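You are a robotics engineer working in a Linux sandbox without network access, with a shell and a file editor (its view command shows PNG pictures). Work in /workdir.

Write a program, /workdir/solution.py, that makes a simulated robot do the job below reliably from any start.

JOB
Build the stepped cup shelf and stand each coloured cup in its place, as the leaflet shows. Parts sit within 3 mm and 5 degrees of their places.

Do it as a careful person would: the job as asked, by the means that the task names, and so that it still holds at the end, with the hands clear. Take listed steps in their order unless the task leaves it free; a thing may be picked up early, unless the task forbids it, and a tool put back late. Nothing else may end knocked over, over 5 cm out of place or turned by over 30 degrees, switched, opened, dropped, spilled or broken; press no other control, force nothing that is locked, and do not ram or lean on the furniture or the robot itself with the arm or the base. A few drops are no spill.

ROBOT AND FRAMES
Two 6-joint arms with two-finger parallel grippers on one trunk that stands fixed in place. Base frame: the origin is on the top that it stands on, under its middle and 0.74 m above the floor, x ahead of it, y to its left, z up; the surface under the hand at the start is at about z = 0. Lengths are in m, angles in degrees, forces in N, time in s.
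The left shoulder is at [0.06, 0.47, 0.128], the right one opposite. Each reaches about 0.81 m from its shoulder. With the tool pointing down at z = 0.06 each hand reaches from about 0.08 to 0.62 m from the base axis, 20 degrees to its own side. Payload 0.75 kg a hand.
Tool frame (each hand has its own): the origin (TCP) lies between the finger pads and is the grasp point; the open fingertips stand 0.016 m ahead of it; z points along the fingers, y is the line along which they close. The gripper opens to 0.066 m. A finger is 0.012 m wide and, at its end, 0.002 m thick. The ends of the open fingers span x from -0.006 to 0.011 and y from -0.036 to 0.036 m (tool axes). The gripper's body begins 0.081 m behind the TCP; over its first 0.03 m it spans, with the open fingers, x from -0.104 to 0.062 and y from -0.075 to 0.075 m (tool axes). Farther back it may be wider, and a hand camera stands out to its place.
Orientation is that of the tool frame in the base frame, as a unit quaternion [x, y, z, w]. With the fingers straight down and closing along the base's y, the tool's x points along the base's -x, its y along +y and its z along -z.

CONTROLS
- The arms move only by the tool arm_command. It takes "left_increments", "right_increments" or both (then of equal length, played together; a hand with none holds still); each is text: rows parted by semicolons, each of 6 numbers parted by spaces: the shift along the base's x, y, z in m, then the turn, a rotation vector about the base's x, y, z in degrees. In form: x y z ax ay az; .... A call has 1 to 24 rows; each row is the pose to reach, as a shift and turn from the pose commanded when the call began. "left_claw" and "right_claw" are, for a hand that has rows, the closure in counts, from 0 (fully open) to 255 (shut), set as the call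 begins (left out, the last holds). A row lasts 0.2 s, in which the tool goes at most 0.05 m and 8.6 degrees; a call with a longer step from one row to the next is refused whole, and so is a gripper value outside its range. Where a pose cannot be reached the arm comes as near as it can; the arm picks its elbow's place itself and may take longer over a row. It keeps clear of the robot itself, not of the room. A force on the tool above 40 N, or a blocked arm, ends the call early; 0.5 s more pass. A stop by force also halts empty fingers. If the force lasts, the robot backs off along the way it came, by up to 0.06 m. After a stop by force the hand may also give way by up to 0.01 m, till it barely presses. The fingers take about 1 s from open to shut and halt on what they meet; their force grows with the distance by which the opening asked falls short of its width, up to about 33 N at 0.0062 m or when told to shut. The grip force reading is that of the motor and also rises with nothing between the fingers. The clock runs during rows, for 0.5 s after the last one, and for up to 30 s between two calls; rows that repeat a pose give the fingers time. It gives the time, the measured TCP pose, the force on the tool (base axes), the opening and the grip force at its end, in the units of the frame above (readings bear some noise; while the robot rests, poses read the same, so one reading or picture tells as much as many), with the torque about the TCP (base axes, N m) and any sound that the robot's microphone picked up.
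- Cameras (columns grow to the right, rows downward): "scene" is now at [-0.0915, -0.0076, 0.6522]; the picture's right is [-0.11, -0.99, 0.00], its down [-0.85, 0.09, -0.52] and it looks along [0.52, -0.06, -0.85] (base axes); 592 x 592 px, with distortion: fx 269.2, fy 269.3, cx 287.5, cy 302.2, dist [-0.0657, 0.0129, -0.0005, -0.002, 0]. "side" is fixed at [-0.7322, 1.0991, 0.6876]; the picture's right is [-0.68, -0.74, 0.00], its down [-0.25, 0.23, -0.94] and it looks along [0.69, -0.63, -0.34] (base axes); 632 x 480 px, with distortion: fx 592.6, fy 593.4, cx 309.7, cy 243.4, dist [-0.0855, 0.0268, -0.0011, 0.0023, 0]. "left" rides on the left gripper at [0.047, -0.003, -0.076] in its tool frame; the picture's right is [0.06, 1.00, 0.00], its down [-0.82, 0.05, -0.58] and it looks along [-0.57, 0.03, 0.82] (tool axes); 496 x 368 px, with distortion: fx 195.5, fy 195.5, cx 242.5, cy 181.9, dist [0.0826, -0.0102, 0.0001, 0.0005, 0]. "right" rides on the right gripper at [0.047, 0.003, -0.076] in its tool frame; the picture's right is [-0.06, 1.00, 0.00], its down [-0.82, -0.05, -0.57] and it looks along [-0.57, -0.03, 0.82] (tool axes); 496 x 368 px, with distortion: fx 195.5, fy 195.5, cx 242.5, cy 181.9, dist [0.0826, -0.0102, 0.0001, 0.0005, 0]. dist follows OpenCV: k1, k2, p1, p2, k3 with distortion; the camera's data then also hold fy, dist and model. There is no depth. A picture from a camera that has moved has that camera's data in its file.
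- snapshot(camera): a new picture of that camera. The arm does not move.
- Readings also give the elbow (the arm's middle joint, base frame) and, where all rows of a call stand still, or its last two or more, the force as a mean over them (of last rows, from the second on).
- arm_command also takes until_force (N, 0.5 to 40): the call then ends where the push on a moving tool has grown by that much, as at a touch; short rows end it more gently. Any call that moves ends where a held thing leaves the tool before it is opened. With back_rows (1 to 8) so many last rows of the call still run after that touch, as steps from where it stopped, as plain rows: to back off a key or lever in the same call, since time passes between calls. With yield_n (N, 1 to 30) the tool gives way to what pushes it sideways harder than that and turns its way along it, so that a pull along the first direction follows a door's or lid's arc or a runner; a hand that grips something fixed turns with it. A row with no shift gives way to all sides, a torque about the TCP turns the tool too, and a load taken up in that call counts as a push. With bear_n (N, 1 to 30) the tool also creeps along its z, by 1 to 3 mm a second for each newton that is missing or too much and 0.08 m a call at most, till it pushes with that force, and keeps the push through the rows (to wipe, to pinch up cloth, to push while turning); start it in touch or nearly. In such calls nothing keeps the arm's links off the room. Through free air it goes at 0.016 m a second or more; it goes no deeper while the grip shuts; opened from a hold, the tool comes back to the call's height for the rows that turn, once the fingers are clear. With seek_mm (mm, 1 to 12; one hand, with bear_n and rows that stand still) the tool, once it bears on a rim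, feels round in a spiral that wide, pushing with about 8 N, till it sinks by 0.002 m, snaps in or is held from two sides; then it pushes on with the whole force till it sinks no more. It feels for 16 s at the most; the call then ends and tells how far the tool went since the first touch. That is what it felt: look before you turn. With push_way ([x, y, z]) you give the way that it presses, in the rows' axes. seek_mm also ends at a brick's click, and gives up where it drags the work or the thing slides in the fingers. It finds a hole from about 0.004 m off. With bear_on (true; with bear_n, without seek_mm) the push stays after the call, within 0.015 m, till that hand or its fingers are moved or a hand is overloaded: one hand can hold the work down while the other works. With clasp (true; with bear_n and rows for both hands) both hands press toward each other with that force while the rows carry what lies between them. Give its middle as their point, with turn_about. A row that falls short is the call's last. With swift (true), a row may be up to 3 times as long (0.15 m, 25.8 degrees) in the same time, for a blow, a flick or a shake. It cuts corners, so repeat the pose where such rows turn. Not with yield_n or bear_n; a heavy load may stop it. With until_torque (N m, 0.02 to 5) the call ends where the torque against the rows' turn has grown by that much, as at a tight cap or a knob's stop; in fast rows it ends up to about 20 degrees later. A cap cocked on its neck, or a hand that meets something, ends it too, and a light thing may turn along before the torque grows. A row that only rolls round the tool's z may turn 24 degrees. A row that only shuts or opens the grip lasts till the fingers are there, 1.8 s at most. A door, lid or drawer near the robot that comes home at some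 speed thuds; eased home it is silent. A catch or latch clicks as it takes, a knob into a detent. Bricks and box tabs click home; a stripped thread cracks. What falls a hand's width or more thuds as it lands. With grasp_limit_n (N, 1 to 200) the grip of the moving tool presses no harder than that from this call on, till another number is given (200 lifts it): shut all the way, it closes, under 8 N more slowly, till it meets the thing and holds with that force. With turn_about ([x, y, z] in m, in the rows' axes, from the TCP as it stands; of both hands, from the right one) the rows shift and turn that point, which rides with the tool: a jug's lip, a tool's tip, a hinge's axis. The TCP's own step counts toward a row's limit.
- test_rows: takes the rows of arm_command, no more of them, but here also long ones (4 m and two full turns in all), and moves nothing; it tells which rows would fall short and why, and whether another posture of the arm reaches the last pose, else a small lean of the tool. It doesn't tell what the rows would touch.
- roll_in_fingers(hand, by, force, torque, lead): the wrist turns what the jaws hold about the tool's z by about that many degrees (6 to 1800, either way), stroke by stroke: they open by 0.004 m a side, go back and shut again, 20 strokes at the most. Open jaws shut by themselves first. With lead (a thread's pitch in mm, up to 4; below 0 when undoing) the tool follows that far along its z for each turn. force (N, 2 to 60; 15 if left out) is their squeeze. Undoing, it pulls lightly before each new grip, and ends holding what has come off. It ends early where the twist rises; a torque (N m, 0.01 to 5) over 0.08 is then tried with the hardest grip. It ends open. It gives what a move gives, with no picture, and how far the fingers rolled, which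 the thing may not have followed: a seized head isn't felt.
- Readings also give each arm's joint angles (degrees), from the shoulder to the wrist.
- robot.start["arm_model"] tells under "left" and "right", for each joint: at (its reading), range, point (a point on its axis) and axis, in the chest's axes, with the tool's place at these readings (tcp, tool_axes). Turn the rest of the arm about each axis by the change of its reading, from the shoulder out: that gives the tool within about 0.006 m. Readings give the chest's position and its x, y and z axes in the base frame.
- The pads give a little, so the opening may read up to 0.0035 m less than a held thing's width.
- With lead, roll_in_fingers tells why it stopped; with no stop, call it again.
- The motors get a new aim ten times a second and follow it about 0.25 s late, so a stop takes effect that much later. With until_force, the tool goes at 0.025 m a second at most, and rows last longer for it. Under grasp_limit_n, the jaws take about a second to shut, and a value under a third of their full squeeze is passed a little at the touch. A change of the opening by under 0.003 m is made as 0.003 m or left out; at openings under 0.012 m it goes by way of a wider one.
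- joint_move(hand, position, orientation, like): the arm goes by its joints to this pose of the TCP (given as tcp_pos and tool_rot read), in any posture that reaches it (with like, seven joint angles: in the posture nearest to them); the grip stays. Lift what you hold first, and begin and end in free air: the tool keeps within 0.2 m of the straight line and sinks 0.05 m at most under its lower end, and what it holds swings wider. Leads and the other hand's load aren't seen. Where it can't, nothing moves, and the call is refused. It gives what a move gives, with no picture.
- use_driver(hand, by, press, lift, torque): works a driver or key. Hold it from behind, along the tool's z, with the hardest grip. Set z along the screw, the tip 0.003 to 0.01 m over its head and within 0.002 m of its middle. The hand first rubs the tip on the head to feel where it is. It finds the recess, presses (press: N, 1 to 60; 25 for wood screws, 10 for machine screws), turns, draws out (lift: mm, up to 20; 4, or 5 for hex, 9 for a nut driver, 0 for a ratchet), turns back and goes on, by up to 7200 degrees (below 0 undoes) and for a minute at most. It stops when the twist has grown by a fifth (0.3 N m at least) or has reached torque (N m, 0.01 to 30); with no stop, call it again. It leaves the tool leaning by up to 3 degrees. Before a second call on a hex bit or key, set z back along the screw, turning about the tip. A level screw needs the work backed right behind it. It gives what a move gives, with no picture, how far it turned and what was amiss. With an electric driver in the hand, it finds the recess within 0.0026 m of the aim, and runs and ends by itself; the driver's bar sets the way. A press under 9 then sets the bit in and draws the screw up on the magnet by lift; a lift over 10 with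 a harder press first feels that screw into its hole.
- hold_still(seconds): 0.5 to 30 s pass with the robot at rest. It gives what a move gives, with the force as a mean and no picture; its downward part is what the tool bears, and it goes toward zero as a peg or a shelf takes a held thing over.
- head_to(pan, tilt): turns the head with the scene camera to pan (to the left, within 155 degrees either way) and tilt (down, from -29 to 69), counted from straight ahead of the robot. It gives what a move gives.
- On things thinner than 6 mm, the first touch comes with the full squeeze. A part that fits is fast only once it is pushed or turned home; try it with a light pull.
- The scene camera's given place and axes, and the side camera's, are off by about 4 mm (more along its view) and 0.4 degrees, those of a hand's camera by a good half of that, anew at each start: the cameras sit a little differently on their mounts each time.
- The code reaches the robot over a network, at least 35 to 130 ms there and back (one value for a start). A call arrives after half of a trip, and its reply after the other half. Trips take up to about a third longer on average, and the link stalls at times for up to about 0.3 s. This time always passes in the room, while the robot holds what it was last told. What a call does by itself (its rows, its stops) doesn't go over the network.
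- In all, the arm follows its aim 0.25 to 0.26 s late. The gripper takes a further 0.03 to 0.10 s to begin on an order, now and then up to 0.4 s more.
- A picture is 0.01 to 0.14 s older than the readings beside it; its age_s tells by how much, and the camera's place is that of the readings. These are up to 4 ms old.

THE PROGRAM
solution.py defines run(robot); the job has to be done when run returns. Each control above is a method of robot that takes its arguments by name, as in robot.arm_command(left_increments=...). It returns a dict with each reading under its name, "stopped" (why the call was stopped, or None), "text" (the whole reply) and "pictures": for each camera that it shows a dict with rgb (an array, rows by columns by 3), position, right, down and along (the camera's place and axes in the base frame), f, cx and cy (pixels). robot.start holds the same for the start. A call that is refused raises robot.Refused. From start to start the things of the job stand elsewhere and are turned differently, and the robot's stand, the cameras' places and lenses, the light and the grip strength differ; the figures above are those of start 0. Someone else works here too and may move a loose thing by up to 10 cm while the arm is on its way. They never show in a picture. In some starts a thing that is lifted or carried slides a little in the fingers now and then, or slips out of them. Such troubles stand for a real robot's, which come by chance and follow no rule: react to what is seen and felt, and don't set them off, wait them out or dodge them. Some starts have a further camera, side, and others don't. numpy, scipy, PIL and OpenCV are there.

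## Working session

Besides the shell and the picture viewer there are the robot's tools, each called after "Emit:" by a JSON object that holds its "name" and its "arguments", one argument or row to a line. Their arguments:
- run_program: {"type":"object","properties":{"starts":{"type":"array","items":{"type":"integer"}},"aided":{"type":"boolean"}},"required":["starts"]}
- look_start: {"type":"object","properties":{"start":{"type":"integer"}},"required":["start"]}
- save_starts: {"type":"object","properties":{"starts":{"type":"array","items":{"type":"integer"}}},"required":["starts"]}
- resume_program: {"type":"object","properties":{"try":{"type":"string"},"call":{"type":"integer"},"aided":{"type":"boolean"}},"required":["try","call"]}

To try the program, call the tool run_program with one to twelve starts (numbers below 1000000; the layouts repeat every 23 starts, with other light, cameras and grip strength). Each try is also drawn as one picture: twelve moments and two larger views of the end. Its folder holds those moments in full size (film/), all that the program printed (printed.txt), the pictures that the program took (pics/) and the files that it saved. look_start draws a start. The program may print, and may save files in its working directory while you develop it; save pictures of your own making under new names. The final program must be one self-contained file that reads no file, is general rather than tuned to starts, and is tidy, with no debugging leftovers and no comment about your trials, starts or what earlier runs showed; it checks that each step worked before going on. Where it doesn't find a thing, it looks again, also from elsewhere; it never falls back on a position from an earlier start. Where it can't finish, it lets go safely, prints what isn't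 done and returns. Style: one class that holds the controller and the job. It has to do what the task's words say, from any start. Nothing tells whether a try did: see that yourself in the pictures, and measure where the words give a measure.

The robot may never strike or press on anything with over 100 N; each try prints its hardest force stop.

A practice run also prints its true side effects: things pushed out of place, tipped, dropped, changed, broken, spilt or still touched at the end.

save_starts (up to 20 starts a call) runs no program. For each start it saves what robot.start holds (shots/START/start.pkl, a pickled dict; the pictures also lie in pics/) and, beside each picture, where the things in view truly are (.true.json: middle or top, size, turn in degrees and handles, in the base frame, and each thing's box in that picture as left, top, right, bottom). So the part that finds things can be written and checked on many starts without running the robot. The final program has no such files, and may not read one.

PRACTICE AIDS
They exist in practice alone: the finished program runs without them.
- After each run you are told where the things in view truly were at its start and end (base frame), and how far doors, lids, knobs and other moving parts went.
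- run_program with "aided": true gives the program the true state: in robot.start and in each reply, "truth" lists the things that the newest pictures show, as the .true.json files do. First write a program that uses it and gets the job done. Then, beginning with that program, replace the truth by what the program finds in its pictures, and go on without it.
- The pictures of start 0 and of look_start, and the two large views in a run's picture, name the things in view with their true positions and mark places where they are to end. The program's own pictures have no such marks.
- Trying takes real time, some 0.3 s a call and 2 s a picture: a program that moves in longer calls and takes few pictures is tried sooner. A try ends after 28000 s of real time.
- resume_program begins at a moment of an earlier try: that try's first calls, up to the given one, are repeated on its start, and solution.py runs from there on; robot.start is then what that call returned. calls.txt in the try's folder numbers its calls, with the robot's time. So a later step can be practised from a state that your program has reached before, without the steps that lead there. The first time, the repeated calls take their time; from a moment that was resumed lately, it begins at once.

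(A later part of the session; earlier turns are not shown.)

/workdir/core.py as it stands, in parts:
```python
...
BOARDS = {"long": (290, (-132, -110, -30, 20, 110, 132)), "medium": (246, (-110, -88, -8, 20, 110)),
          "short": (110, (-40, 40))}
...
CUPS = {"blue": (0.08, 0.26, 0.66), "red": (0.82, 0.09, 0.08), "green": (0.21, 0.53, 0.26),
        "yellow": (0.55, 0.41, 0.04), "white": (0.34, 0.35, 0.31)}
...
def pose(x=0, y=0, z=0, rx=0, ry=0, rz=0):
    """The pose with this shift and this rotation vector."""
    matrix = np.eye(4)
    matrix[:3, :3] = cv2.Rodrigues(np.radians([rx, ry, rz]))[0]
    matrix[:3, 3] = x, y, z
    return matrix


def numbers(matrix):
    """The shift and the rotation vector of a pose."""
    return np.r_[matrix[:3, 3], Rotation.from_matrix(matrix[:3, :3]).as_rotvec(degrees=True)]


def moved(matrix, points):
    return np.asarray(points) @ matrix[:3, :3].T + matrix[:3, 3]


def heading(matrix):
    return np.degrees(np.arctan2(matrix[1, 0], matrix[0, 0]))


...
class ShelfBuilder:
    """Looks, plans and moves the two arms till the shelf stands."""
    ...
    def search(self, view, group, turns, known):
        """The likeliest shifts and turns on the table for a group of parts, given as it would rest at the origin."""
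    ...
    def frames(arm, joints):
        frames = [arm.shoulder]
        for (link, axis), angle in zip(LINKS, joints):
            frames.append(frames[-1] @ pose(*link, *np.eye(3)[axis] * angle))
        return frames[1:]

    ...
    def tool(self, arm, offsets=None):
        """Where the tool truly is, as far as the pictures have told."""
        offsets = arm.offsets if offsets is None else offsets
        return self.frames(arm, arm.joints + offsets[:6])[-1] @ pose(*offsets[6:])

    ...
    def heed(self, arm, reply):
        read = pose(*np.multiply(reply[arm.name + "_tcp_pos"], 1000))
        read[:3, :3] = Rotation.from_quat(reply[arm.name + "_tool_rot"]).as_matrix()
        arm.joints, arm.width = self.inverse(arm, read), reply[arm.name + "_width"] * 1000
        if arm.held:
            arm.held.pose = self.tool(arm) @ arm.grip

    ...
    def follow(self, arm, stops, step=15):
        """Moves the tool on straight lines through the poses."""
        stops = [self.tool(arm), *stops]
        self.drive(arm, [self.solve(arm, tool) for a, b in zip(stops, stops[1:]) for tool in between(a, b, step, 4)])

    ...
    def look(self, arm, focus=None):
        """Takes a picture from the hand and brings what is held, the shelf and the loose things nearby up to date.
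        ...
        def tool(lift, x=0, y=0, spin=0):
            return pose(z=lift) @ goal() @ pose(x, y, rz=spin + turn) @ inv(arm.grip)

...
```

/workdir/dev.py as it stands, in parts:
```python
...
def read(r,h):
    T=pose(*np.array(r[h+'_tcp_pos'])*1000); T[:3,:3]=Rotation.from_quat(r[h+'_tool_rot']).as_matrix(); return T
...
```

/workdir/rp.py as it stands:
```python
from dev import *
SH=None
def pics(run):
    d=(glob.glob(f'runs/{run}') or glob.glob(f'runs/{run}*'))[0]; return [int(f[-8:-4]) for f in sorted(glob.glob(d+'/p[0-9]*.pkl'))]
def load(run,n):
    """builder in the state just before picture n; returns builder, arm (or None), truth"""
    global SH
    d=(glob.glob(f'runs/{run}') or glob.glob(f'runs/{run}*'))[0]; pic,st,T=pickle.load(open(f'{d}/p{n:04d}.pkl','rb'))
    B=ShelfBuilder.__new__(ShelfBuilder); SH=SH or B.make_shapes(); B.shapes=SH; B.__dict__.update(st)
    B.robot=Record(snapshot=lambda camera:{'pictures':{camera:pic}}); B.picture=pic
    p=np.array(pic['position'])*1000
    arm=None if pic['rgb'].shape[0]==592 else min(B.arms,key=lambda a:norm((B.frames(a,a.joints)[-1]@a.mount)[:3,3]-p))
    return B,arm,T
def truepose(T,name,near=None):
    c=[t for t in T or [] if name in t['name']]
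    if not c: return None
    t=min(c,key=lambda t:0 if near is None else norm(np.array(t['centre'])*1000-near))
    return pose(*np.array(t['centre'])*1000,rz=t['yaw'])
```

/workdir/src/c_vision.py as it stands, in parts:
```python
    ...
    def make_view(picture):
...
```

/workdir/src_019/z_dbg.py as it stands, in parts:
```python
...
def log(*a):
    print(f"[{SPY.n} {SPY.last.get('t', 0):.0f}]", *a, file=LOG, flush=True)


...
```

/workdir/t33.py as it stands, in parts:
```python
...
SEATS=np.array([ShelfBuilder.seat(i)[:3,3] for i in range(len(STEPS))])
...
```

View /workdir/v/m.png

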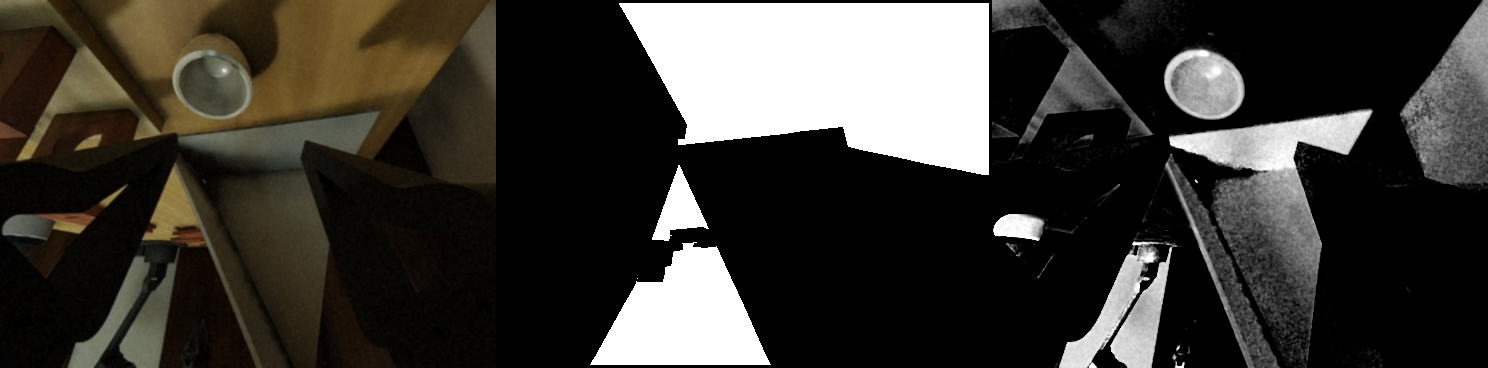

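```bash
cd /workdir && cat t32.py | head -30; python3 - <<'E'
import pickle
C=pickle.load(open('runs/019_start9/calls.pkl','rb'))
for n,name,k,r in C:
    if n in (78,79):
        print(n,name,k)
        for t in r['truth'][:6]: print(t)
E
```

```text
# truth (base frame) of plinth, uprights on it, and a named part, per call
import pickle,sys,glob
from dev import *
d=glob.glob(f'runs/{sys.argv[1]}*')[0]; name=sys.argv[2]; want=list(map(int,sys.argv[3:]))
for n,nm,k,r in pickle.load(open(d+'/calls.pkl','rb')):
    if n in want:
        T=r.get('truth') or []; P=[t for t in T if 'plinth' in t['name']][0]; Pm=pose(*np.array(P['centre'])*1000,rz=P['yaw'])
        f=lambda t:'(%.1f %.1f %.0f y%.0f t%s)'%(*moved(inv(Pm),np.array(t['centre'])*1000),t['yaw'],t['tilt'])
        print(n,P['centre'][:2],P['yaw'],*[f(t) for t in T if name in t['name']],'U',*[f(t) for t in T if 'upright' in t['name'] and abs(moved(inv(Pm),np.array(t['centre'])*1000)[1])<30])
78 arm_command {'left_increments': '-0.00100 -0.00507 0.01157 -1.56037 -0.56925 -0.10961'}
{'name': 'shelf plinth', 'centre': [0.193, 0.029, 0.012], 'size': [0.31, 0.104, 0.024], 'yaw': -88.0, 'tilt': 0, 'foot_top_z': [0.0, 0.024]}
{'name': 'shelf upright', 'centre': [0.347, 0.316, 0.044], 'size': [0.012, 0.058, 0.078], 'yaw': -91.0, 'tilt': 0, 'foot_top_z': [0.005, 0.083]}
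{'name': 'shelf upright', 'centre': [0.346, 0.266, 0.044], 'size': [0.012, 0.058, 0.078], 'yaw': -91.0, 'tilt': 0, 'foot_top_z': [0.005, 0.083]}
{'name': 'shelf upright', 'centre': [0.345, 0.216, 0.044], 'size': [0.012, 0.058, 0.078], 'yaw': -91.0, 'tilt': 0, 'foot_top_z': [0.005, 0.083]}
{'name': 'glazed cup', 'centre': [0.569, 0.311, 0.015], 'size': [0.044, 0.042, 0.031], 'yaw': -163.0, 'tilt': 0, 'foot_top_z': [0.0, 0.031]}
{'name': 'glazed cup', 'centre': [0.442, 0.085, 0.015], 'size': [0.044, 0.042, 0.031], 'yaw': -147.0, 'tilt': 0, 'foot_top_z': [0.0, 0.031]}
79 arm_command {'left_increments': '-0.00107 0.00554 -0.01756 1.81975 0.68573 -0.11568; -0.00160 0.00525 -0.02141 1.82019 0.64549 -0.23527; -0.00175 0.00511 -0.02526 1.81864 0.60973 -0.28205'}
{'name': 'shelf plinth', 'centre': [0.193, 0.029, 0.012], 'size': [0.31, 0.104, 0.024], 'yaw': -88.0, 'tilt': 0, 'foot_top_z': [0.0, 0.024]}
{'name': 'shelf upright', 'centre': [0.347, 0.316, 0.044], 'size': [0.012, 0.058, 0.078], 'yaw': -91.0, 'tilt': 0, 'foot_top_z': [0.005, 0.083]}
{'name': 'shelf upright', 'centre': [0.346, 0.266, 0.044], 'size': [0.012, 0.058, 0.078], 'yaw': -91.0, 'tilt': 0, 'foot_top_z': [0.005, 0.083]}
{'name': 'shelf upright', 'centre': [0.345, 0.216, 0.044], 'size': [0.012, 0.058, 0.078], 'yaw': -91.0, 'tilt': 0, 'foot_top_z': [0.005, 0.083]}
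{'name': 'glazed cup', 'centre': [0.569, 0.311, 0.015], 'size': [0.044, 0.042, 0.031], 'yaw': -163.0, 'tilt': 0, 'foot_top_z': [0.0, 0.031]}
{'name': 'glazed cup', 'centre': [0.442, 0.085, 0.015], 'size': [0.044, 0.042, 0.031], 'yaw': -147.0, 'tilt': 0, 'foot_top_z': [0.0, 0.031]}
```

```bash
cd /workdir && cat > t47.py <<'E'
# for every first push of an upright: true offset from the slot at the end of the settle, and after the push
import re,pickle
from rp import *
from t33 import shelf_truth,SEATS
np.set_printoptions(precision=1,suppress=True,floatmode='fixed',linewidth=200,sign=' ')
R=[]
for d in sorted(glob.glob(f'runs/{sys.argv[1]}*')):
    C={n:(nm,k,r) for n,nm,k,r in pickle.load(open(d+'/calls.pkl','rb'))}
    L=open(d+'/log.txt').read().split('\n'); kind=None; yaw=None
    fin=[l for l in L if 'FINAL' in l]; 
    est=pose(rz=float(fin[0].split()[-1]))
    for i,l in enumerate(L):
        m=re.search(r'\] PUT (\w+) $',l)
        if m: kind=m[1]
        elif 'claw' in l: kind=None
        if kind=='upright' and 'settle' in l:
            n=int(l[1:].split()[0]); h=float(re.search(r'miss \[(.*?)\]',L[i+1])[1].split()[1]); out=[]
            for k in (n,n+1):
                T=C[k][2]['truth']; P=truepose(T,'plinth')
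                if P is None: break
                if P[:2,0]@est[:2,0]<0: P=P@pose(rz=180)
                P=pose(*P[:3,3],rz=heading(est))
                arm='left' if 'left_increments' in C[k][1] else 'right'
                tcp=np.array(C[k][2][arm+'_tcp_pos'])*1000
                t=min([t for t in T if 'upright' in t['name']],key=lambda t:norm(np.array(t['centre'])*1000-tcp))
                c=moved(inv(P),np.array(t['centre'])*1000); e=c-SEATS[norm(SEATS-c+(0,0,12),axis=1).argmin()]
                out.append((e,t['tilt'],moved(inv(P),tcp)))
            if len(out)==2:
                R.append((h<6,*out[0][0]))
                if len(sys.argv)>2: print(d[9:],n,'IN  ' if h<6 else 'MISS',out[0][0],out[0][1],'->',out[1][0],out[1][1],'tcp',out[1][2]-out[0][2],l.split('settle')[1])
R=np.array(R)
for ok in (1,0): print(ok,len(R[R[:,0]==ok]),'\n',R[R[:,0]==ok][:,1:].T)
E
python3 t47.py 019_start9 v; python3 t47.py 019_start16 v
```

```text
start9 78 MISS [ 2.8 -2.5 15.0] 0 -> [ 6.9 -1.6 11.0] 4 tcp [ 3.7  0.8 -4.4]  2 [ 0.2 -0.9]
start9 85 MISS [ 2.8 -2.5 16.0] 1 -> [ 7.9 -1.7 11.0] 5 tcp [ 4.9  1.1 -5.5]  2 [ 0.5 -0.2]
start9 94 MISS [ 5.9 -1.6 17.0] 0 -> [ 9.8 -2.7 11.0] 4 tcp [ 4.7 -0.8 -6.5]  4 [0.6 1. ]
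start9 104 MISS [ 1.8 -2.5 15.0] 1 -> [ 6.9 -1.6 11.0] 3 tcp [ 5.0  0.8 -5.0]  5 [ 0.4 -0.4]
start9 114 MISS [  2.9   0.5  15.0] 0 -> [  8.0   1.3  11.0] 1 tcp [ 4.6  0.9 -4.2]  5 [ 0.4 -1.4]
start9 121 MISS [ 2.8 -2.5 18.0] 0 -> [ 6.8 -3.6 11.0] 2 tcp [ 4.5 -0.3 -6.8]  2 [0.7 1.2]
start9 132 MISS [ 1.9 -1.5 17.0] 1 -> [ 5.9 -1.6 11.0] 1 tcp [ 4.0 -0.1 -6.8]  6 [0.7 1.6]
start9 142 MISS [ 1.9 -0.5 18.0] 1 -> [ 6.9 -0.6 11.0] 1 tcp [ 4.9  0.2 -6.7]  5 [0.6 1.6]
start9 152 MISS [  3.9   0.5  18.0] 1 -> [  7.0   1.4  11.0] 0 tcp [ 3.0  1.0 -7.2]  5 [0.6 1.7]
start9 166 IN   [-0.2 -3.4 16.0] 0 -> [ 0.9 -1.4  4.0] 0 tcp [  0.7   2.7 -12.0]  9 [ 0.7 -0. ]
start9 193 IN   [ 1.9 -1.0 18.0] 1 -> [ 1.0  0.0  5.0] 1 tcp [ -0.8   0.3 -12.5]  6 [0.6 1.3]
start9 215 IN   [ 1.1 -0.6 17.0] 1 -> [ 1.1 -0.6  9.0] 1 tcp [ 0.4  0.1 -7.9]  3 [0.5 0.5]
start9 310 MISS [ 1.9 -2.2 16.0] 1 -> [ 5.9 -1.4 11.0] 2 tcp [ 3.6  0.7 -4.7]  4 [0.6 0.6]
start9 316 IN   [ 2.9 -2.3 16.0] 1 -> [ 2.9 -1.3  1.0] 1 tcp [  0.0   0.8 -14.4]  1 [0.8 0.3]
start9 335 MISS [ 2.0 -0.8 17.0] 1 -> [ 4.0 -0.8 11.0] 1 tcp [ 2.3 -0.3 -5.7]  1 [0.7 0.9]
start9 342 IN   [ 2.0 -0.8 15.0] 1 -> [ 1.0 -0.7  4.0] 1 tcp [ -0.8  -0.4 -10.3]  2 [ 0.8 -1.3]
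start9 366 IN   [ 2.0 -0.9 17.0] 0 -> [ 1.1  0.1  5.0] 1 tcp [ -0.1   0.3 -12.5]  4 [0.4 1.2]
start9 519 IN   [ 0.9 -2.0 15.0] 0 -> [ 0.9 -2.0  2.0] 1 tcp [ -0.1   0.1 -12.6]  3 [ 0.6 -0.5]
start9 539 IN   [ 0.9 -1.8 16.0] 0 -> [ 1.9 -1.8  3.0] 1 tcp [  0.8   0.1 -13.0]  2 [0.7 1.2]
1 8 
 [[-0.2  1.9  1.1  2.9  2.0  2.0  0.9  0.9]
 [-3.4 -1.0 -0.6 -2.3 -0.8 -0.9 -2.0 -1.8]
 [16.0 18.0 17.0 16.0 15.0 17.0 15.0 16.0]]
0 11 
 [[ 2.8  2.8  5.9  1.8  2.9  2.8  1.9  1.9  3.9  1.9  2.0]
 [-2.5 -2.5 -1.6 -2.5  0.5 -2.5 -1.5 -0.5  0.5 -2.2 -0.8]
 [15.0 16.0 17.0 15.0 15.0 18.0 17.0 18.0 18.0 16.0 17.0]]
start16 153 IN   [-0.5  1.3 15.0] 0 -> [-0.4  0.3  3.0] 0 tcp [  0.3  -1.0 -11.8]  5 [ 0.7 -0.5]
start16 175 IN   [-1.1  0.7 16.0] 0 -> [-0.1  0.8  1.0] 0 tcp [  0.8   0.2 -14.6]  4 [0.6 0.8]
start16 198 MISS [-2.8  1.5 14.0] 0 -> [-6.7  1.2 11.0] 5 tcp [-4.4 -0.0 -4.2]  2 [ 0.3 -0. ]
start16 204 MISS [-2.7  0.5 16.0] 1 -> [-7.7  0.1 11.0] 4 tcp [-5.4 -0.5 -5.7]  1 [0.8 0.5]
start16 212 MISS [-1.8  1.6 15.0] 0 -> [-5.7  0.3 11.0] 2 tcp [-3.5 -1.4 -5.0]  3 [0.8 0. ]
start16 219 MISS [-3.7  0.4 17.0] 1 -> [-7.6 -0.9 11.0] 2 tcp [-3.4 -1.4 -6.9]  2 [0.8 0.7]
start16 227 MISS [-1.8  2.6 16.0] 1 -> [-5.8  1.3 11.0] 1 tcp [-4.0 -1.2 -5.2]  3 [ 0.5 -0.3]
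start16 236 MISS [-1.6 -0.4 16.0] 1 -> [-5.5 -1.7 11.0] 2 tcp [-4.2 -0.6 -5.4]  4 [ 0.6 -0.1]
start16 246 MISS [-2.7  0.5 14.0] 1 -> [-7.7  0.1 11.0] 1 tcp [-4.1  0.1 -4.4]  5 [ 0.5 -0.5]
start16 258 MISS [-1.7  0.6 15.0] 2 -> [-5.5 -1.7 11.0] 0 tcp [-3.7 -1.6 -5.0]  7 [ 0.7 -0.7]
start16 265 MISS [  0.2   1.7  16.0] 2 -> [-3.7  0.4 11.0] 0 tcp [-4.0 -1.2 -6.1]  2 [0.4 0.9]
start16 272 MISS [-3.5 -1.6 16.0] 1 -> [-6.5 -1.8 11.0] 3 tcp [-3.7  0.0 -5.3]  2 [0.5 0. ]
start16 279 IN   [ 0.5 -1.3 16.0] 1 -> [ 0.4 -0.3  2.0] 1 tcp [  0.2   1.4 -13.6]  2 [0.8 0.3]
start16 404 MISS [-0.4  1.9 17.0] 1 -> [-1.5  2.8 11.0] 2 tcp [-0.7  0.4 -6.1]  9 [0.7 1.2]
start16 411 IN   [-0.4  1.9 16.0] 0 -> [-0.4  0.9  8.0] 1 tcp [-0.9 -0.7 -8.8]  2 [ 0.7 -0.1]
start16 434 MISS [-1.1  2.4 16.0] 1 -> [-3.1  2.2 11.0] 2 tcp [-1.6 -0.0 -4.5]  3 [0.7 0.9]
start16 441 MISS [-1.1  1.4 15.0] 1 -> [-4.0  1.2 11.0] 2 tcp [-2.8 -0.2 -4.0]  2 [0.5 0.7]
start16 450 IN   [-0.1  1.5 14.0] 1 -> [ 0.0  0.5  2.0] 1 tcp [ -0.3  -0.5 -11.4]  4 [ 0.5 -0.3]
start16 470 IN   [-1.9  1.9 14.0] 0 -> [-2.8  0.9  1.0] 0 tcp [ -1.4  -0.3 -13.0]  2 [ 0.8 -0.4]
start16 585 IN   [-1.3  1.5 14.0] 0 -> [-1.3  1.5  1.0] 0 tcp [  0.3   0.3 -13.3]  3 [ 0.7 -1. ]
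start16 605 IN   [-2.2  2.3 17.0] 0 -> [-2.2  2.3  5.0] 0 tcp [ -0.0   0.2 -12.0]  1 [0.3 1.8]
1 8 
 [[-0.5 -1.1  0.5 -0.4 -0.1 -1.9 -1.3 -2.2]
 [ 1.3  0.7 -1.3  1.9  1.5  1.9  1.5  2.3]
 [15.0 16.0 16.0 16.0 14.0 14.0 14.0 17.0]]
0 13 
 [[-2.8 -2.7 -1.8 -3.7 -1.8 -1.6 -2.7 -1.7  0.2 -3.5 -0.4 -1.1 -1.1]
 [ 1.5  0.5  1.6  0.4  2.6 -0.4  0.5  0.6  1.7 -1.6  1.9  2.4  1.4]
 [14.0 16.0 15.0 17.0 16.0 16.0 14.0 15.0 16.0 16.0 17.0 16.0 15.0]]
```

```bash
cd /workdir && cat > t48.py <<'E'
# replay last look before each settle; error (true-est) of held part at look and at the end of settle, in radial/tangential axes
import re,pickle
from rp import *
np.set_printoptions(precision=1,suppress=True,floatmode='fixed',linewidth=200,sign=' ')
R=[]
for d in sorted(glob.glob(f'runs/{sys.argv[1]}*')):
    C={n:(nm,k,r) for n,nm,k,r in pickle.load(open(d+'/calls.pkl','rb'))}
    L=open(d+'/log.txt').read().split('\n'); kind=None
    for i,l in enumerate(L):
        m=re.search(r'\] PUT (\w+) $',l)
        if m: kind=m[1]
        elif 'claw' in l: kind=None
        if kind and ' look ' in l: last=int(l[1:].split()[0])
        if kind and 'settle' in l and glob.glob(f'{d}/p{last:04d}.pkl'):
            n=int(l[1:].split()[0]); B,arm,T=load(d[5:],last)
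            try: B.look(arm)
            except RuntimeError: continue
            def err(T):
                t=min(T,key=lambda t:norm(np.array(t['centre'])*1000-arm.held.pose[:3,3]))
                return np.array(t['centre'])*1000-arm.held.pose[:3,3]
            e0=err(T)
            if norm(e0)>15: continue
            w=(B.tool(arm)-arm.shoulder)[:2,3]; A=pose(rz=np.degrees(np.arctan2(w[1],w[0])))[:3,:3]
            q=[]
            for k in (last-2,last-1):
                B.heed(arm,C[k][2]) if 'left_tcp_pos' in C[k][2] else 0; q.append(arm.joints.copy())
            elook=err(C[last-1][2]['truth'])
            out=[]
            for k in range(last+1,n+1):
                if C[k][0]!='arm_command': continue
                B.heed(arm,C[k][2]); q.append(arm.joints.copy()); e=err(C[k][2]['truth'])
                R.append((kind,arm.name,A.T@(e-e0),q[1]-q[0],q[-1]-q[-2],A.T@(elook-e0),k==n,q[-1]-q[1],np.array(C[k][2][arm.name+'_contact_force'])-C[last-1][2][arm.name+'_contact_force']))
pickle.dump(R,open('v/t48.pkl','wb'))
for kind in ('upright',CUPS,BOARDS):
    X=np.array([r[2] for r in R if r[0] in kind and r[6]]); print(len(X),X.mean(0),X.std(0))
X=np.array([r[5] for r in R]); print('reading vs picture pose',X.mean(0),X.std(0))
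for j in range(6):
    for s in (1,-1):
        X=np.array([r[2] for r in R if r[0]=='upright' and s*r[4][j]>0.1]); print(j,s,len(X),X.mean(0),X.std(0))
E
python3 t48.py 019
```

```text
72 [ 0.9 -0.4  0.2] [ 0.7  1.0  0.6]
36 [ 0.4  0.1 -0.0] [ 0.8  0.9  0.5]
14 [ 0.4  0.7  0.1] [ 0.8  0.8  0.5]
reading vs picture pose [ 0.7 -0.1  0.1] [ 0.7  0.9  0.5]
0 1 33 [ 1.0 -0.5  0.2] [ 0.7  1.0  0.5]
0 -1 23 [ 1.0 -0.4  0.4] [ 0.5  0.9  0.6]
1 1 67 [ 1.1 -0.6  0.3] [ 0.6  0.8  0.5]
1 -1 47 [ 1.0 -0.4  0.3] [ 0.7  1.0  0.7]
2 1 117 [ 1.0 -0.4  0.2] [ 0.7  1.0  0.5]
2 -1 63 [ 1.0 -0.4  0.2] [ 0.7  1.0  0.5]
3 1 78 [ 1.0 -0.3  0.2] [ 0.7  1.0  0.6]
3 -1 98 [ 1.0 -0.5  0.3] [ 0.7  0.9  0.5]
4 1 67 [ 1.0 -0.4  0.3] [ 0.7  1.0  0.5]
4 -1 134 [ 1.0 -0.3  0.2] [ 0.7  1.0  0.5]
5 1 86 [ 1.0 -0.5  0.2] [ 0.7  0.9  0.5]
5 -1 74 [ 1.1 -0.3  0.3] [ 0.7  0.9  0.5]
```

```bash
cd /workdir && cat > t49.py <<'E'
import re,pickle
from rp import *
np.set_printoptions(precision=2,suppress=True,floatmode='fixed',linewidth=200,sign=' ')
for d in sorted(glob.glob(f'runs/{sys.argv[1]}*')):
    C={n:(nm,k,r) for n,nm,k,r in pickle.load(open(d+'/calls.pkl','rb'))}
    R={'left':[],'right':[]}
    for n in pics(d[5:]):
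        B,arm,T=load(d[5:],n)
        if arm is None or arm.name+'_tcp_pos' not in C[n-1][2]: continue
        v=B.make_view(B.picture); B.heed(arm,C[n-1][2]); read=B.frames(arm,arm.joints)[-1]
        R[arm.name].append(numbers(inv(read)@v.eye@inv(arm.mount)))
        if len(sys.argv)>2 and n<90: print(n,arm.name,R[arm.name][-1],B.picture.get('age_s'))
    for a,X in R.items(): print(d[9:],a,len(X),np.median(X,0),np.std(X,0))
print(C[n][2].keys(), {k:v for k,v in B.picture.items() if k!='rgb'})
print({k:v for k,v in C[n-1][2].items() if k!='truth'})
E
python3 t49.py 019; python3 t49.py 019_start9 v | head -20
```

```text
start14 left 97 [-1.32  0.75  0.10  0.02  0.02 -0.02] [ 0.56  0.41  0.26  0.05  0.05  0.05]
start14 right 33 [-0.95  0.21  0.15 -0.02 -0.03  0.08] [ 0.33  0.26  0.16  0.05  0.06  0.04]
start16 left 91 [-1.27 -0.56  0.32 -0.03 -0.01 -0.01] [ 0.46  0.53  0.22  0.05  0.06  0.05]
start16 right 37 [-0.68 -0.12 -0.04 -0.07 -0.09  0.02] [ 0.46  0.52  0.21  0.05  0.05  0.05]
start17 left 19 [ 0.32 -1.20 -0.33  0.00  0.07  0.06] [ 0.36  0.41  0.23  0.06  0.06  0.05]
start17 right 9 [ 0.03 -0.74  0.13  0.01  0.02 -0.05] [ 0.28  0.48  0.15  0.04  0.04  0.04]
start19 left 86 [ 0.27  0.91  0.23 -0.04 -0.03 -0.01] [ 0.32  0.44  0.21  0.05  0.05  0.05]
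start19 right 25 [-0.05  0.64 -0.27  0.05  0.03 -0.06] [ 0.31  0.31  0.19  0.05  0.05  0.04]
start20 left 69 [ 0.31  0.77  0.26  0.02 -0.04 -0.07] [ 0.35  0.42  0.35  0.05  0.07  0.05]
start20 right 34 [-0.10  0.66 -0.37 -0.02 -0.03 -0.05] [ 0.37  0.40  0.29  0.05  0.04  0.05]
start9 left 83 [-1.37 -0.62  0.09 -0.15 -0.11  0.04] [ 0.38  0.67  0.33  0.06  0.10  0.06]
start9 right 25 [ 0.19 -0.65  0.25 -0.06 -0.07 -0.07] [ 0.64  0.32  0.22  0.08  0.11  0.06]
dict_keys(['stopped', 'taken', 'truth']) {'position': array([ 0.19,  0.12,  0.38]), 'right': array([ 0.99,  0.12, -0.04]), 'down': array([ 0.12, -0.81,  0.57]), 'along': array([ 0.04, -0.57, -0.82]), 'f': 195.5, 'cx': 242.5, 'cy': 181.9, 'fy': 195.5, 'dist': array([ 0.08, -0.01,  0.00,  0.00,  0.00]), 'model': 'radial', 'age_s': 0.04}
{'stopped': None, 't': 988.2, 'left_tcp_pos': [0.1895, 0.074, 0.3021], 'left_tool_rot': [0.684, 0.729, -0.015, -0.014], 'left_contact_force': [-1.7, 7.7, -5.4], 'left_wrist_torque': [-0.07, -0.04, 0.08], 'left_width': 0.0659, 'left_grasp_force': 0.0, 'left_joint angles': [70.9, 15.1, 0.0, 55.5, 2.3, 110.0, -14.7], 'left_elbow': [0.104, 0.3421, 0.4021], 'right_tcp_pos': [0.2798, -0.476, 0.2979], 'right_tool_rot': [-0.01, 1.0, 0.015, 0.005], 'right_contact_force': [0.3, 0.7, 0.3], 'right_wrist_torque': [0.04, -0.03, -0.03], 'right_width': 0.0659, 'right_grasp_force': 0.1, 'right_joint angles': [-3.1, -25.0, 0.0, 101.0, 1.8, 103.6, -4.0], 'right_elbow': [-0.0129, -0.466, 0.4249], "left joints allow a turn about the tool's z of": [160.0, -190.0], 'chest position': [-0.0001, 0.0, 0.1279], 'chest axes': [[1.0, 0.0, 0.0], [0.0, 1.0, 0.0], [0.0, 0.0, 1.0]], 'head pan, tilt': [-8.0, 55.0]}
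9 right [-0.92 -0.06  0.22 -0.11  0.08 -0.21] 0.039
11 right [-0.68 -0.25  0.25 -0.01  0.06 -0.04] 0.026
14 right [-1.19 -0.29  0.46 -0.07  0.13 -0.09] 0.042
19 left [-1.31 -0.49 -0.28 -0.13 -0.09  0.05] 0.037
21 left [-1.78 -0.53 -0.08 -0.21 -0.14 -0.00] 0.038
24 left [-0.52  0.01 -0.22 -0.08  0.04  0.06] 0.048
26 left [-0.40 -0.14  0.32 -0.10  0.02  0.04] 0.04
39 left [-1.13 -0.91 -0.13 -0.07 -0.06 -0.02] 0.032
66 left [-1.23  1.13  0.05 -0.17  0.04  0.06] 0.044
74 left [-1.27 -0.71  0.04 -0.15 -0.12  0.05] 0.024
76 left [-1.20 -0.62 -0.09 -0.15 -0.13 -0.01] 0.02
81 left [-1.13 -0.88 -0.35 -0.16 -0.05  0.01] 0.049
83 left [-1.10 -0.51  0.52 -0.21 -0.23  0.05] 0.038
88 left [-1.41 -0.60 -0.09 -0.17 -0.08  0.04] 0.04
start9 left 83 [-1.37 -0.62  0.09 -0.15 -0.11  0.04] [ 0.38  0.67  0.33  0.06  0.10  0.06]
start9 right 25 [ 0.19 -0.65  0.25 -0.06 -0.07 -0.07] [ 0.64  0.32  0.22  0.08  0.11  0.06]
dict_keys(['stopped', 'taken', 'truth']) {'position': array([ 0.19,  0.12,  0.38]), 'right': array([ 0.99,  0.12, -0.04]), 'down': array([ 0.12, -0.81,  0.57]), 'along': array([ 0.04, -0.57, -0.82]), 'f': 195.5, 'cx': 242.5, 'cy': 181.9, 'fy': 195.5, 'dist': array([ 0.08, -0.01,  0.00,  0.00,  0.00]), 'model': 'radial', 'age_s': 0.04}
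{'stopped': None, 't': 988.2, 'left_tcp_pos': [0.1895, 0.074, 0.3021], 'left_tool_rot': [0.684, 0.729, -0.015, -0.014], 'left_contact_force': [-1.7, 7.7, -5.4], 'left_wrist_torque': [-0.07, -0.04, 0.08], 'left_width': 0.0659, 'left_grasp_force': 0.0, 'left_joint angles': [70.9, 15.1, 0.0, 55.5, 2.3, 110.0, -14.7], 'left_elbow': [0.104, 0.3421, 0.4021], 'right_tcp_pos': [0.2798, -0.476, 0.2979], 'right_tool_rot': [-0.01, 1.0, 0.015, 0.005], 'right_contact_force': [0.3, 0.7, 0.3], 'right_wrist_torque': [0.04, -0.03, -0.03], 'right_width': 0.0659, 'right_grasp_force': 0.1, 'right_joint angles': [-3.1, -25.0, 0.0, 101.0, 1.8, 103.6, -4.0], 'right_elbow': [-0.0129, -0.466, 0.4249], "left joints allow a turn about the tool's z of": [160.0, -190.0], 'chest position': [-0.0001, 0.0, 0.1279], 'chest axes': [[1.0, 0.0, 0.0], [0.0, 1.0, 0.0], [0.0, 0.0, 1.0]], 'head pan, tilt': [-8.0, 55.0]}
```

```bash
cd /workdir && cat > t50.py <<'E'
import re,pickle
from rp import *
np.set_printoptions(precision=5,suppress=True,linewidth=200,sign=' ')
A=[];M={}
for d in sorted(glob.glob(f'runs/{sys.argv[1]}*')):
    C={n:(nm,k,r) for n,nm,k,r in pickle.load(open(d+'/calls.pkl','rb'))}
    R={'left':[],'right':[]}
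    for n in pics(d[5:]):
        B,arm,T=load(d[5:],n)
        if arm is None or arm.name+'_tcp_pos' not in C[n-1][2]: continue
        r=C[n-1][2]; v=B.make_view(B.picture); B.heed(arm,r); read=B.frames(arm,arm.joints)[-1]
        J=B.frames(arm,np.delete(r[arm.name+'_joint angles'],2))[-1]
        R[arm.name].append((read,J,v.eye,arm.joints,np.delete(r[arm.name+'_joint angles'],2)))
    for a,X in R.items():
        m=np.median([numbers(inv(x[0])@x[2]) for x in X],0); mount=pose(*m); M.setdefault(a,[]).append(m)
        D=np.array([[ (x[0]-x[1])[:3,3],(x[2]@inv(mount)-x[1])[:3,3],(x[2]@inv(mount)-x[0])[:3,3]] for x in X]); A.append(D-D.mean(0))
        print(d[9:],a,m.round(2),'tcp-J',D[:,0].mean(0).round(2),'dq',np.mean([x[3]-x[4] for x in X],0).round(2),np.std([x[3]-x[4] for x in X],0).round(2))
A=np.vstack(A); V=A.var(0); print('sd tcp-J, cam-J, cam-tcp\n',V**.5)
print('var tcp',(V[0]+V[2]-V[1])/2,'cam',(V[1]+V[2]-V[0])/2,'J',(V[0]+V[1]-V[2])/2)
print({k:v for k,v in B.picture.items() if k!='rgb'})
E
python3 t50.py 019; cat start0/pics/000_left.json
```

```text
start14 left [ 46.13  -3.07 -75.81 -28.07 -26.43  83.6 ] tcp-J [  -0.04 -738.88    0.08] dq [-125.05   -0.02    0.02   -8.86   -0.03   26.02] [  32.97    0.05    0.08   12.86    0.08  105.69]
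start14 right [ 46.93   3.36 -76.53 -26.9  -28.5   90.2 ] tcp-J [ 0.    0.04  0.12] dq [ 0.   -0.03  0.03 -0.   -0.04  0.05] [ 0.03  0.07  0.1   0.07  0.09  0.08]
start16 left [ 46.63  -3.55 -75.75 -28.07 -26.46  83.57] tcp-J [   0.01 -718.39    0.14] dq [-112.7    -0.02    0.    -26.83   -0.     46.56] [  34.53    0.05    0.07   43.05    0.08  136.7 ]
start16 right [ 46.52   3.1  -76.28 -26.9  -28.48  90.2 ] tcp-J [-0.07  0.04  0.1 ] dq [ 0.01 -0.02  0.01  0.01 -0.02  0.04] [ 0.04  0.05  0.07  0.05  0.08  0.08]
start17 left [ 47.47  -3.   -76.14 -28.1  -26.43  83.66] tcp-J [  -0.   -481.5     0.23] dq [-58.53  -0.03   0.03 -42.92  -0.01 106.66] [  61.76    0.07    0.14   35.61    0.09  154.41]
start17 right [ 46.46   2.26 -76.36 -26.86 -28.58  90.16] tcp-J [ 0.15  0.01  0.11] dq [-0.01 -0.03  0.03 -0.   -0.05  0.03] [ 0.05  0.05  0.05  0.05  0.04  0.07]
start19 left [ 46.71  -2.31 -75.74 -28.08 -26.43  83.6 ] tcp-J [  -0.01 -687.74    0.12] dq [-115.67   -0.02    0.02   -0.21   -0.03   10.77] [  46.91    0.05    0.08   12.99    0.09  124.01]
start19 right [ 47.17   2.96 -76.28 -26.86 -28.54  90.17] tcp-J [ 0.02  0.09  0.12] dq [-0.01 -0.02  0.01  0.02 -0.03  0.05] [ 0.04  0.07  0.1   0.06  0.11  0.07]
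start20 left [ 46.42  -2.39 -75.7  -28.09 -26.42  83.58] tcp-J [   0.06 -755.85    0.16] dq [-120.61   -0.02    0.    -14.73   -0.02   20.91] [  35.07    0.05    0.07   11.44    0.07  100.22]
start20 right [ 47.34   2.85 -76.4  -26.9  -28.51  90.18] tcp-J [ 0.03  0.02  0.09] dq [-0.01  0.   -0.03  0.    0.03  0.05] [ 0.04  0.06  0.09  0.06  0.1   0.08]
start9 left [ 47.02  -3.62 -75.84 -28.11 -26.51  83.61] tcp-J [   0.02 -733.49    0.05] dq [-123.5    -0.01    0.01  -24.43   -0.02    4.54] [  28.91    0.05    0.07   40.15    0.09  134.84]
start9 right [ 47.75   2.85 -76.19 -26.93 -28.62  90.21] tcp-J [-0.01 -0.09  0.  ] dq [-0.   -0.01  0.01 -0.01  0.    0.05] [ 0.04  0.04  0.07  0.08  0.07  0.08]
sd tcp-J, cam-J, cam-tcp
 [[   0.24798  202.42331    0.29319]
 [   0.46766  202.3848     0.36116]
 [   0.4421     0.36141    0.2556 ]]
var tcp [ 0.01912  7.86037  0.01043] cam [ 0.17633 -7.72975  0.0549 ] J [     0.04237  40967.33808      0.07553]
{'position': array([ 0.1858,  0.1207,  0.3784]), 'right': array([ 0.9916,  0.1229, -0.0396]), 'down': array([ 0.1232, -0.8094,  0.5742]), 'along': array([ 0.0386, -0.5743, -0.8177]), 'f': 195.5, 'cx': 242.5, 'cy': 181.9, 'fy': 195.5, 'dist': array([ 0.0826, -0.0102,  0.0001,  0.0005,  0.    ]), 'model': 'radial', 'age_s': 0.04}
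{"position": [0.3362, 0.635, 0.2796], "right": [-0.0629, 0.998, -0.0088], "down": [0.8297, 0.0572, 0.5553], "along": [0.5546, 0.0276, -0.8316], "f": 195.5, "cx": 242.5, "cy": 181.9, "fy": 195.5, "dist": [0.0826, -0.0102, 0.0001, 0.0005, 0], "model": "radial", "age_s": 0.021}
```

```bash
cd /workdir && cat > t51.py <<'E'
import re,pickle
from rp import *
np.set_printoptions(precision=2,suppress=True,linewidth=200,sign=' ')
D=[];E=[];S=[]
for d in sorted(glob.glob(f'runs/{sys.argv[1]}*')):
    C=[c for c in pickle.load(open(d+'/calls.pkl','rb')) if 'left_tcp_pos' in c[3]]
    for a,b,c in zip(C,C[1:],C[2:]):
        for arm in ('left','right'):
            k=arm+'_increments'; p=lambda c:np.array(c[3][arm+'_tcp_pos'])*1000
            if k in a[2] and arm+'_claw' not in a[2] and k not in b[2]: D.append(p(b)-p(a))
            if k in a[2] and arm+'_claw' not in a[2] and b[2].get(arm+'_claw',0)>200: E.append(p(b)-p(a))
            if k not in a[2] and k not in b[2] and k not in c[2]: S.append(p(c)-p(b))
for X in (D,E,S): X=np.array(X); print(len(X),X.mean(0),X.std(0),np.percentile(np.abs(X),90,axis=0))
# same place, two pictures: camera noise
d=glob.glob('runs/019_start9')[0]
C={n:(nm,k,r) for n,nm,k,r in pickle.load(open(d+'/calls.pkl','rb'))}
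for n in pics(d[5:])[8:34]:
    B,arm,T=load(d[5:],n)
    if arm is None: continue
    v=B.make_view(B.picture); B.heed(arm,C[n-1][2]); read=B.frames(arm,arm.joints)[-1]
    print(n,read[:3,3],(v.eye@inv(arm.mount)-read)[:3,3],C[n][2].get('taken'))
E
python3 t51.py 019
```

```text
56 [-0.41  0.01 -0.24] [ 0.26  0.26  0.6 ] [ 0.7   0.4   0.95]
117 [-0.27  0.15 -1.16] [ 0.59  0.6   0.98] [ 1.   1.   2.7]
2543 [-0.02 -0.    0.01] [ 0.07  0.05  0.06] [ 0.1  0.1  0.1]
39 [ 158.3  142.9  222.3] [-0.53 -1.24  0.55] 
66 [ 345.3  167.7  110.6] [-1.15  1.19  0.17] 
74 [ 185.5  160.4  106.9] [-0.6  -1.31  0.2 ] 
76 [ 186.5  158.9   85.4] [-0.52 -1.21  0.32] 
81 [ 186.4  158.9  111.2] [-0.76 -1.12  0.58] 
83 [ 186.3  158.1   88.2] [-0.42 -1.24 -0.18] 
88 [ 186.5  157.3  110.1] [-0.48 -1.37  0.51] 
90 [ 187.7  157.7   87.7] [-0.57 -1.62  0.31] 
97 [ 185.2  158.5  110.8] [-0.45 -1.22  0.67] 
99 [ 186.   157.9   85. ] [-0.82 -1.37  0.54] 
107 [ 188.1  159.2  110.2] [-0.79 -1.24  0.76] 
109 [ 187.5  160.7   86.3] [-0.51 -1.57  0.56] 
117 [ 189.9  160.2  110.6] [-0.6  -1.49  1.76] 
119 [ 188.2  160.2   86.6] [-0.37 -1.3   0.53] 
124 [ 188.3  160.1  111.6] [-0.53 -0.97  0.96] 
126 [ 188.9  159.3   86.5] [-0.29 -1.4   1.05] 
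135 [ 187.2  161.8  112.1] [-0.02 -0.77  0.89] 
137 [ 188.8  161.2   88.3] [-0.66 -1.25  0.79] 
145 [ 189.3  162.3  111.2] [-0.66 -1.3   1.28] 
147 [ 190.4  161.8   88. ] [-0.64 -1.44  0.98] 
155 [ 189.6  162.1  111.6] [-0.73 -1.07  1.25] 
157 [ 191.1  162.    86.8] [-0.31 -1.08  0.7 ] 
171 [ 188.2  166.2  114.3] [-0.82 -1.18  1.37] 
175 [ 346.4  222.2  112.9] [-1.23  0.94  0.06] 
185 [ 194.5   60.7  116.1] [-0.68 -1.11 -0.25] 
187 [ 195.5   59.4   95.2] [-0.66 -1.64  0.12] 
```

```bash
cd /workdir && cat core.py > solution.py && cat >> solution.py <<'E'


def run(robot):
    np.set_printoptions(precision=1, suppress=True, linewidth=200, floatmode="fixed", sign=" ")
    b = ShelfBuilder(robot)
    arm = b.arms[0]
    base = pose(200, 150, 260, ry=170, rz=0)
    b.follow(arm, [base])
    rng = np.random.default_rng(1)
    for i in range(14):
        step = [(0, 0, -26), (0, 0, -5), (0, 0, 26), (1, 1, 0), (0, 60, 0), (0, -60, 0), (0, 0, 5)][i % 7]
        base = pose(*step) @ base
        b.follow(arm, [base])
        p = [b.tool(arm)[:3, 3] - base[:3, 3]]
        for k in range(3):
            b.heed(arm, robot.hold_still(seconds=0.5))
            p.append(b.tool(arm)[:3, 3] - base[:3, 3])
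        v = b.make_view(robot.snapshot(camera="left")["pictures"]["left"])
        print(step, p[0], *np.diff(p, axis=0), "cam", numbers(inv(b.tool(arm)) @ v.eye @ inv(arm.mount))[:3])
E
```

```text
(no output)
```

Emit:
{"name": "run_program", "arguments": {
  "starts": [9],
  "aided": true
}}

```text
start 9: the program ran to its end; ended at 65 s after 71 calls; force stops 0; side effects: none; picture: runs/020_start9/film.png
truly, at the start (base frame, m): shelf plinth middle [0.297, -0.039, 0.012], turned -107.0 degrees; shelf upright middle [0.347, 0.315, 0.044], turned -90.0 degrees; shelf upright middle [0.347, 0.265, 0.044], turned -90.0 degrees; shelf upright middle [0.346, 0.215, 0.044], turned -90.0 degrees; glazed cup middle [0.569, 0.311, 0.015], turned -163.0 degrees; glazed cup middle [0.442, 0.085, 0.015], turned -147.0 degrees; long shelf board middle [0.364, -0.39, 0.018], turned -1.0 degrees; shelf upright middle [0.346, 0.165, 0.044], turned -90.0 degrees; shelf upright middle [0.435, 0.314, 0.044], turned -90.0 degrees; shelf upright middle [0.435, 0.264, 0.044], turned -90.0 degrees; glazed cup middle [0.06, 0.274, 0.015], turned 152.0 degrees; glazed cup middle [0.177, 0.29, 0.015], turned 64.0 degrees; medium shelf board middle [0.42, -0.533, 0.016], turned -29.0 degrees; shelf upright middle [0.434, 0.214, 0.044], turned -90.0 degrees; shelf upright middle [0.434, 0.164, 0.044], turned -90.0 degrees; glazed cup middle [0.252, 0.232, 0.015], turned -172.0 degrees
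truly, at the end (base frame, m): shelf plinth middle [0.297, -0.039, 0.012], turned -107.0 degrees; shelf upright middle [0.347, 0.315, 0.044], turned -90.0 degrees; shelf upright middle [0.347, 0.265, 0.044], turned -90.0 degrees; shelf upright middle [0.346, 0.215, 0.044], turned -90.0 degrees; glazed cup middle [0.569, 0.311, 0.015], turned -163.0 degrees; glazed cup middle [0.442, 0.085, 0.015], turned -147.0 degrees; long shelf board middle [0.364, -0.39, 0.018], turned -1.0 degrees; shelf upright middle [0.346, 0.165, 0.044], turned -90.0 degrees; shelf upright middle [0.435, 0.314, 0.044], turned -90.0 degrees; shelf upright middle [0.435, 0.264, 0.044], turned -90.0 degrees; glazed cup middle [0.06, 0.274, 0.015], turned 152.0 degrees; glazed cup middle [0.177, 0.29, 0.015], turned 64.0 degrees; medium shelf board middle [0.42, -0.533, 0.016], turned -29.0 degrees; shelf upright middle [0.434, 0.214, 0.044], turned -90.0 degrees; shelf upright middle [0.434, 0.164, 0.044], turned -90.0 degrees; glazed cup middle [0.252, 0.232, 0.015], turned -172.0 degrees
(0, 0, -26) [ 0.6 -0.2 -0.9] [-0.3  0.4 -1.4] [-0.0  0.1  0.0] [-0.1  0.1 -0.1] cam [-0.4 -0.1 -0.2]
(0, 0, -5) [ 0.1  0.0 -2.2] [-0.0  0.0 -0.1] [-0.1  0.1 -0.1] [-0.0  0.1 -0.1] cam [-0.6 -0.1 -0.3]
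(0, 0, 26) [ 0.6  0.1  0.1] [-0.1 -0.1  0.5] [ 0.3 -0.3  0.3] [ 0.0 -0.1  0.1] cam [-0.2  0.2 -0.1]
(1, 1, 0) [ 0.4 -0.2 -1.2] [-0.0  0.2 -0.1] [ 0.0  0.1  0.0] [ 0.1  0.1  0.0] cam [-0.6  0.1  0.2]
(0, 60, 0) [-0.2 -0.8 -1.6] [-0.2  0.6 -0.1] [ 0.0  0.1 -0.1] [ 0.0  0.1 -0.0] cam [-0.4  0.1 -0.2]
(0, -60, 0) [ 0.2  0.5 -2.9] [-0.0 -0.2  0.3] [ 0.0 -0.2  0.1] [ 0.0 -0.1  0.1] cam [-0.5 -0.1 -0.1]
(0, 0, 5) [ 0.6  0.9 -1.8] [ 0.1 -0.3  0.7] [-0.1  0.0  0.3] [ 0.0 -0.2  0.2] cam [-0.2  0.3 -0.3]
(0, 0, -26) [-0.3  0.7 -1.4] [-0.0  0.2 -0.9] [-0.1  0.1 -0.1] [ 0.0  0.1  0.0] cam [-0.4 -0.3 -0.1]
(0, 0, -5) [-0.8 -0.6 -3.5] [ 0.0  0.0 -0.3] [ 0.1 -0.5 -0.6] [ 0.0  0.0 -0.2] cam [-0.4  0.3 -0.0]
(0, 0, 26) [-0.4  0.1 -1.1] [-0.0  0.2  0.8] [ 0.0  0.0  0.3] [ 0.1 -0.2  0.2] cam [-0.4  0.1 -0.3]
(1, 1, 0) [-1.0 -0.6 -1.7] [ 0.1  0.2 -0.1] [-0.0  0.1 -0.1] [ 0.0  0.1  0.0] cam [-0.3  0.0 -0.1]
(0, 60, 0) [-1.6  0.4 -1.0] [-0.1  0.4 -0.3] [-0.0  0.1 -0.1] [-0.2  0.0 -0.1] cam [-0.4  0.1 -0.2]
(0, -60, 0) [ 0.3 -0.2 -2.9] [ 0.4 -0.8  0.7] [-0.0 -0.1  0.1] [-0.1 -0.1  0.1] cam [-0.3 -0.1  0.1]
(0, 0, 5) [-1.2  0.3 -1.4] [ 0.0  0.0  0.4] [ 0.0 -0.1  0.3] [ 0.1  0.0  0.3] cam [-0.5 -0.2 -0.3]
```

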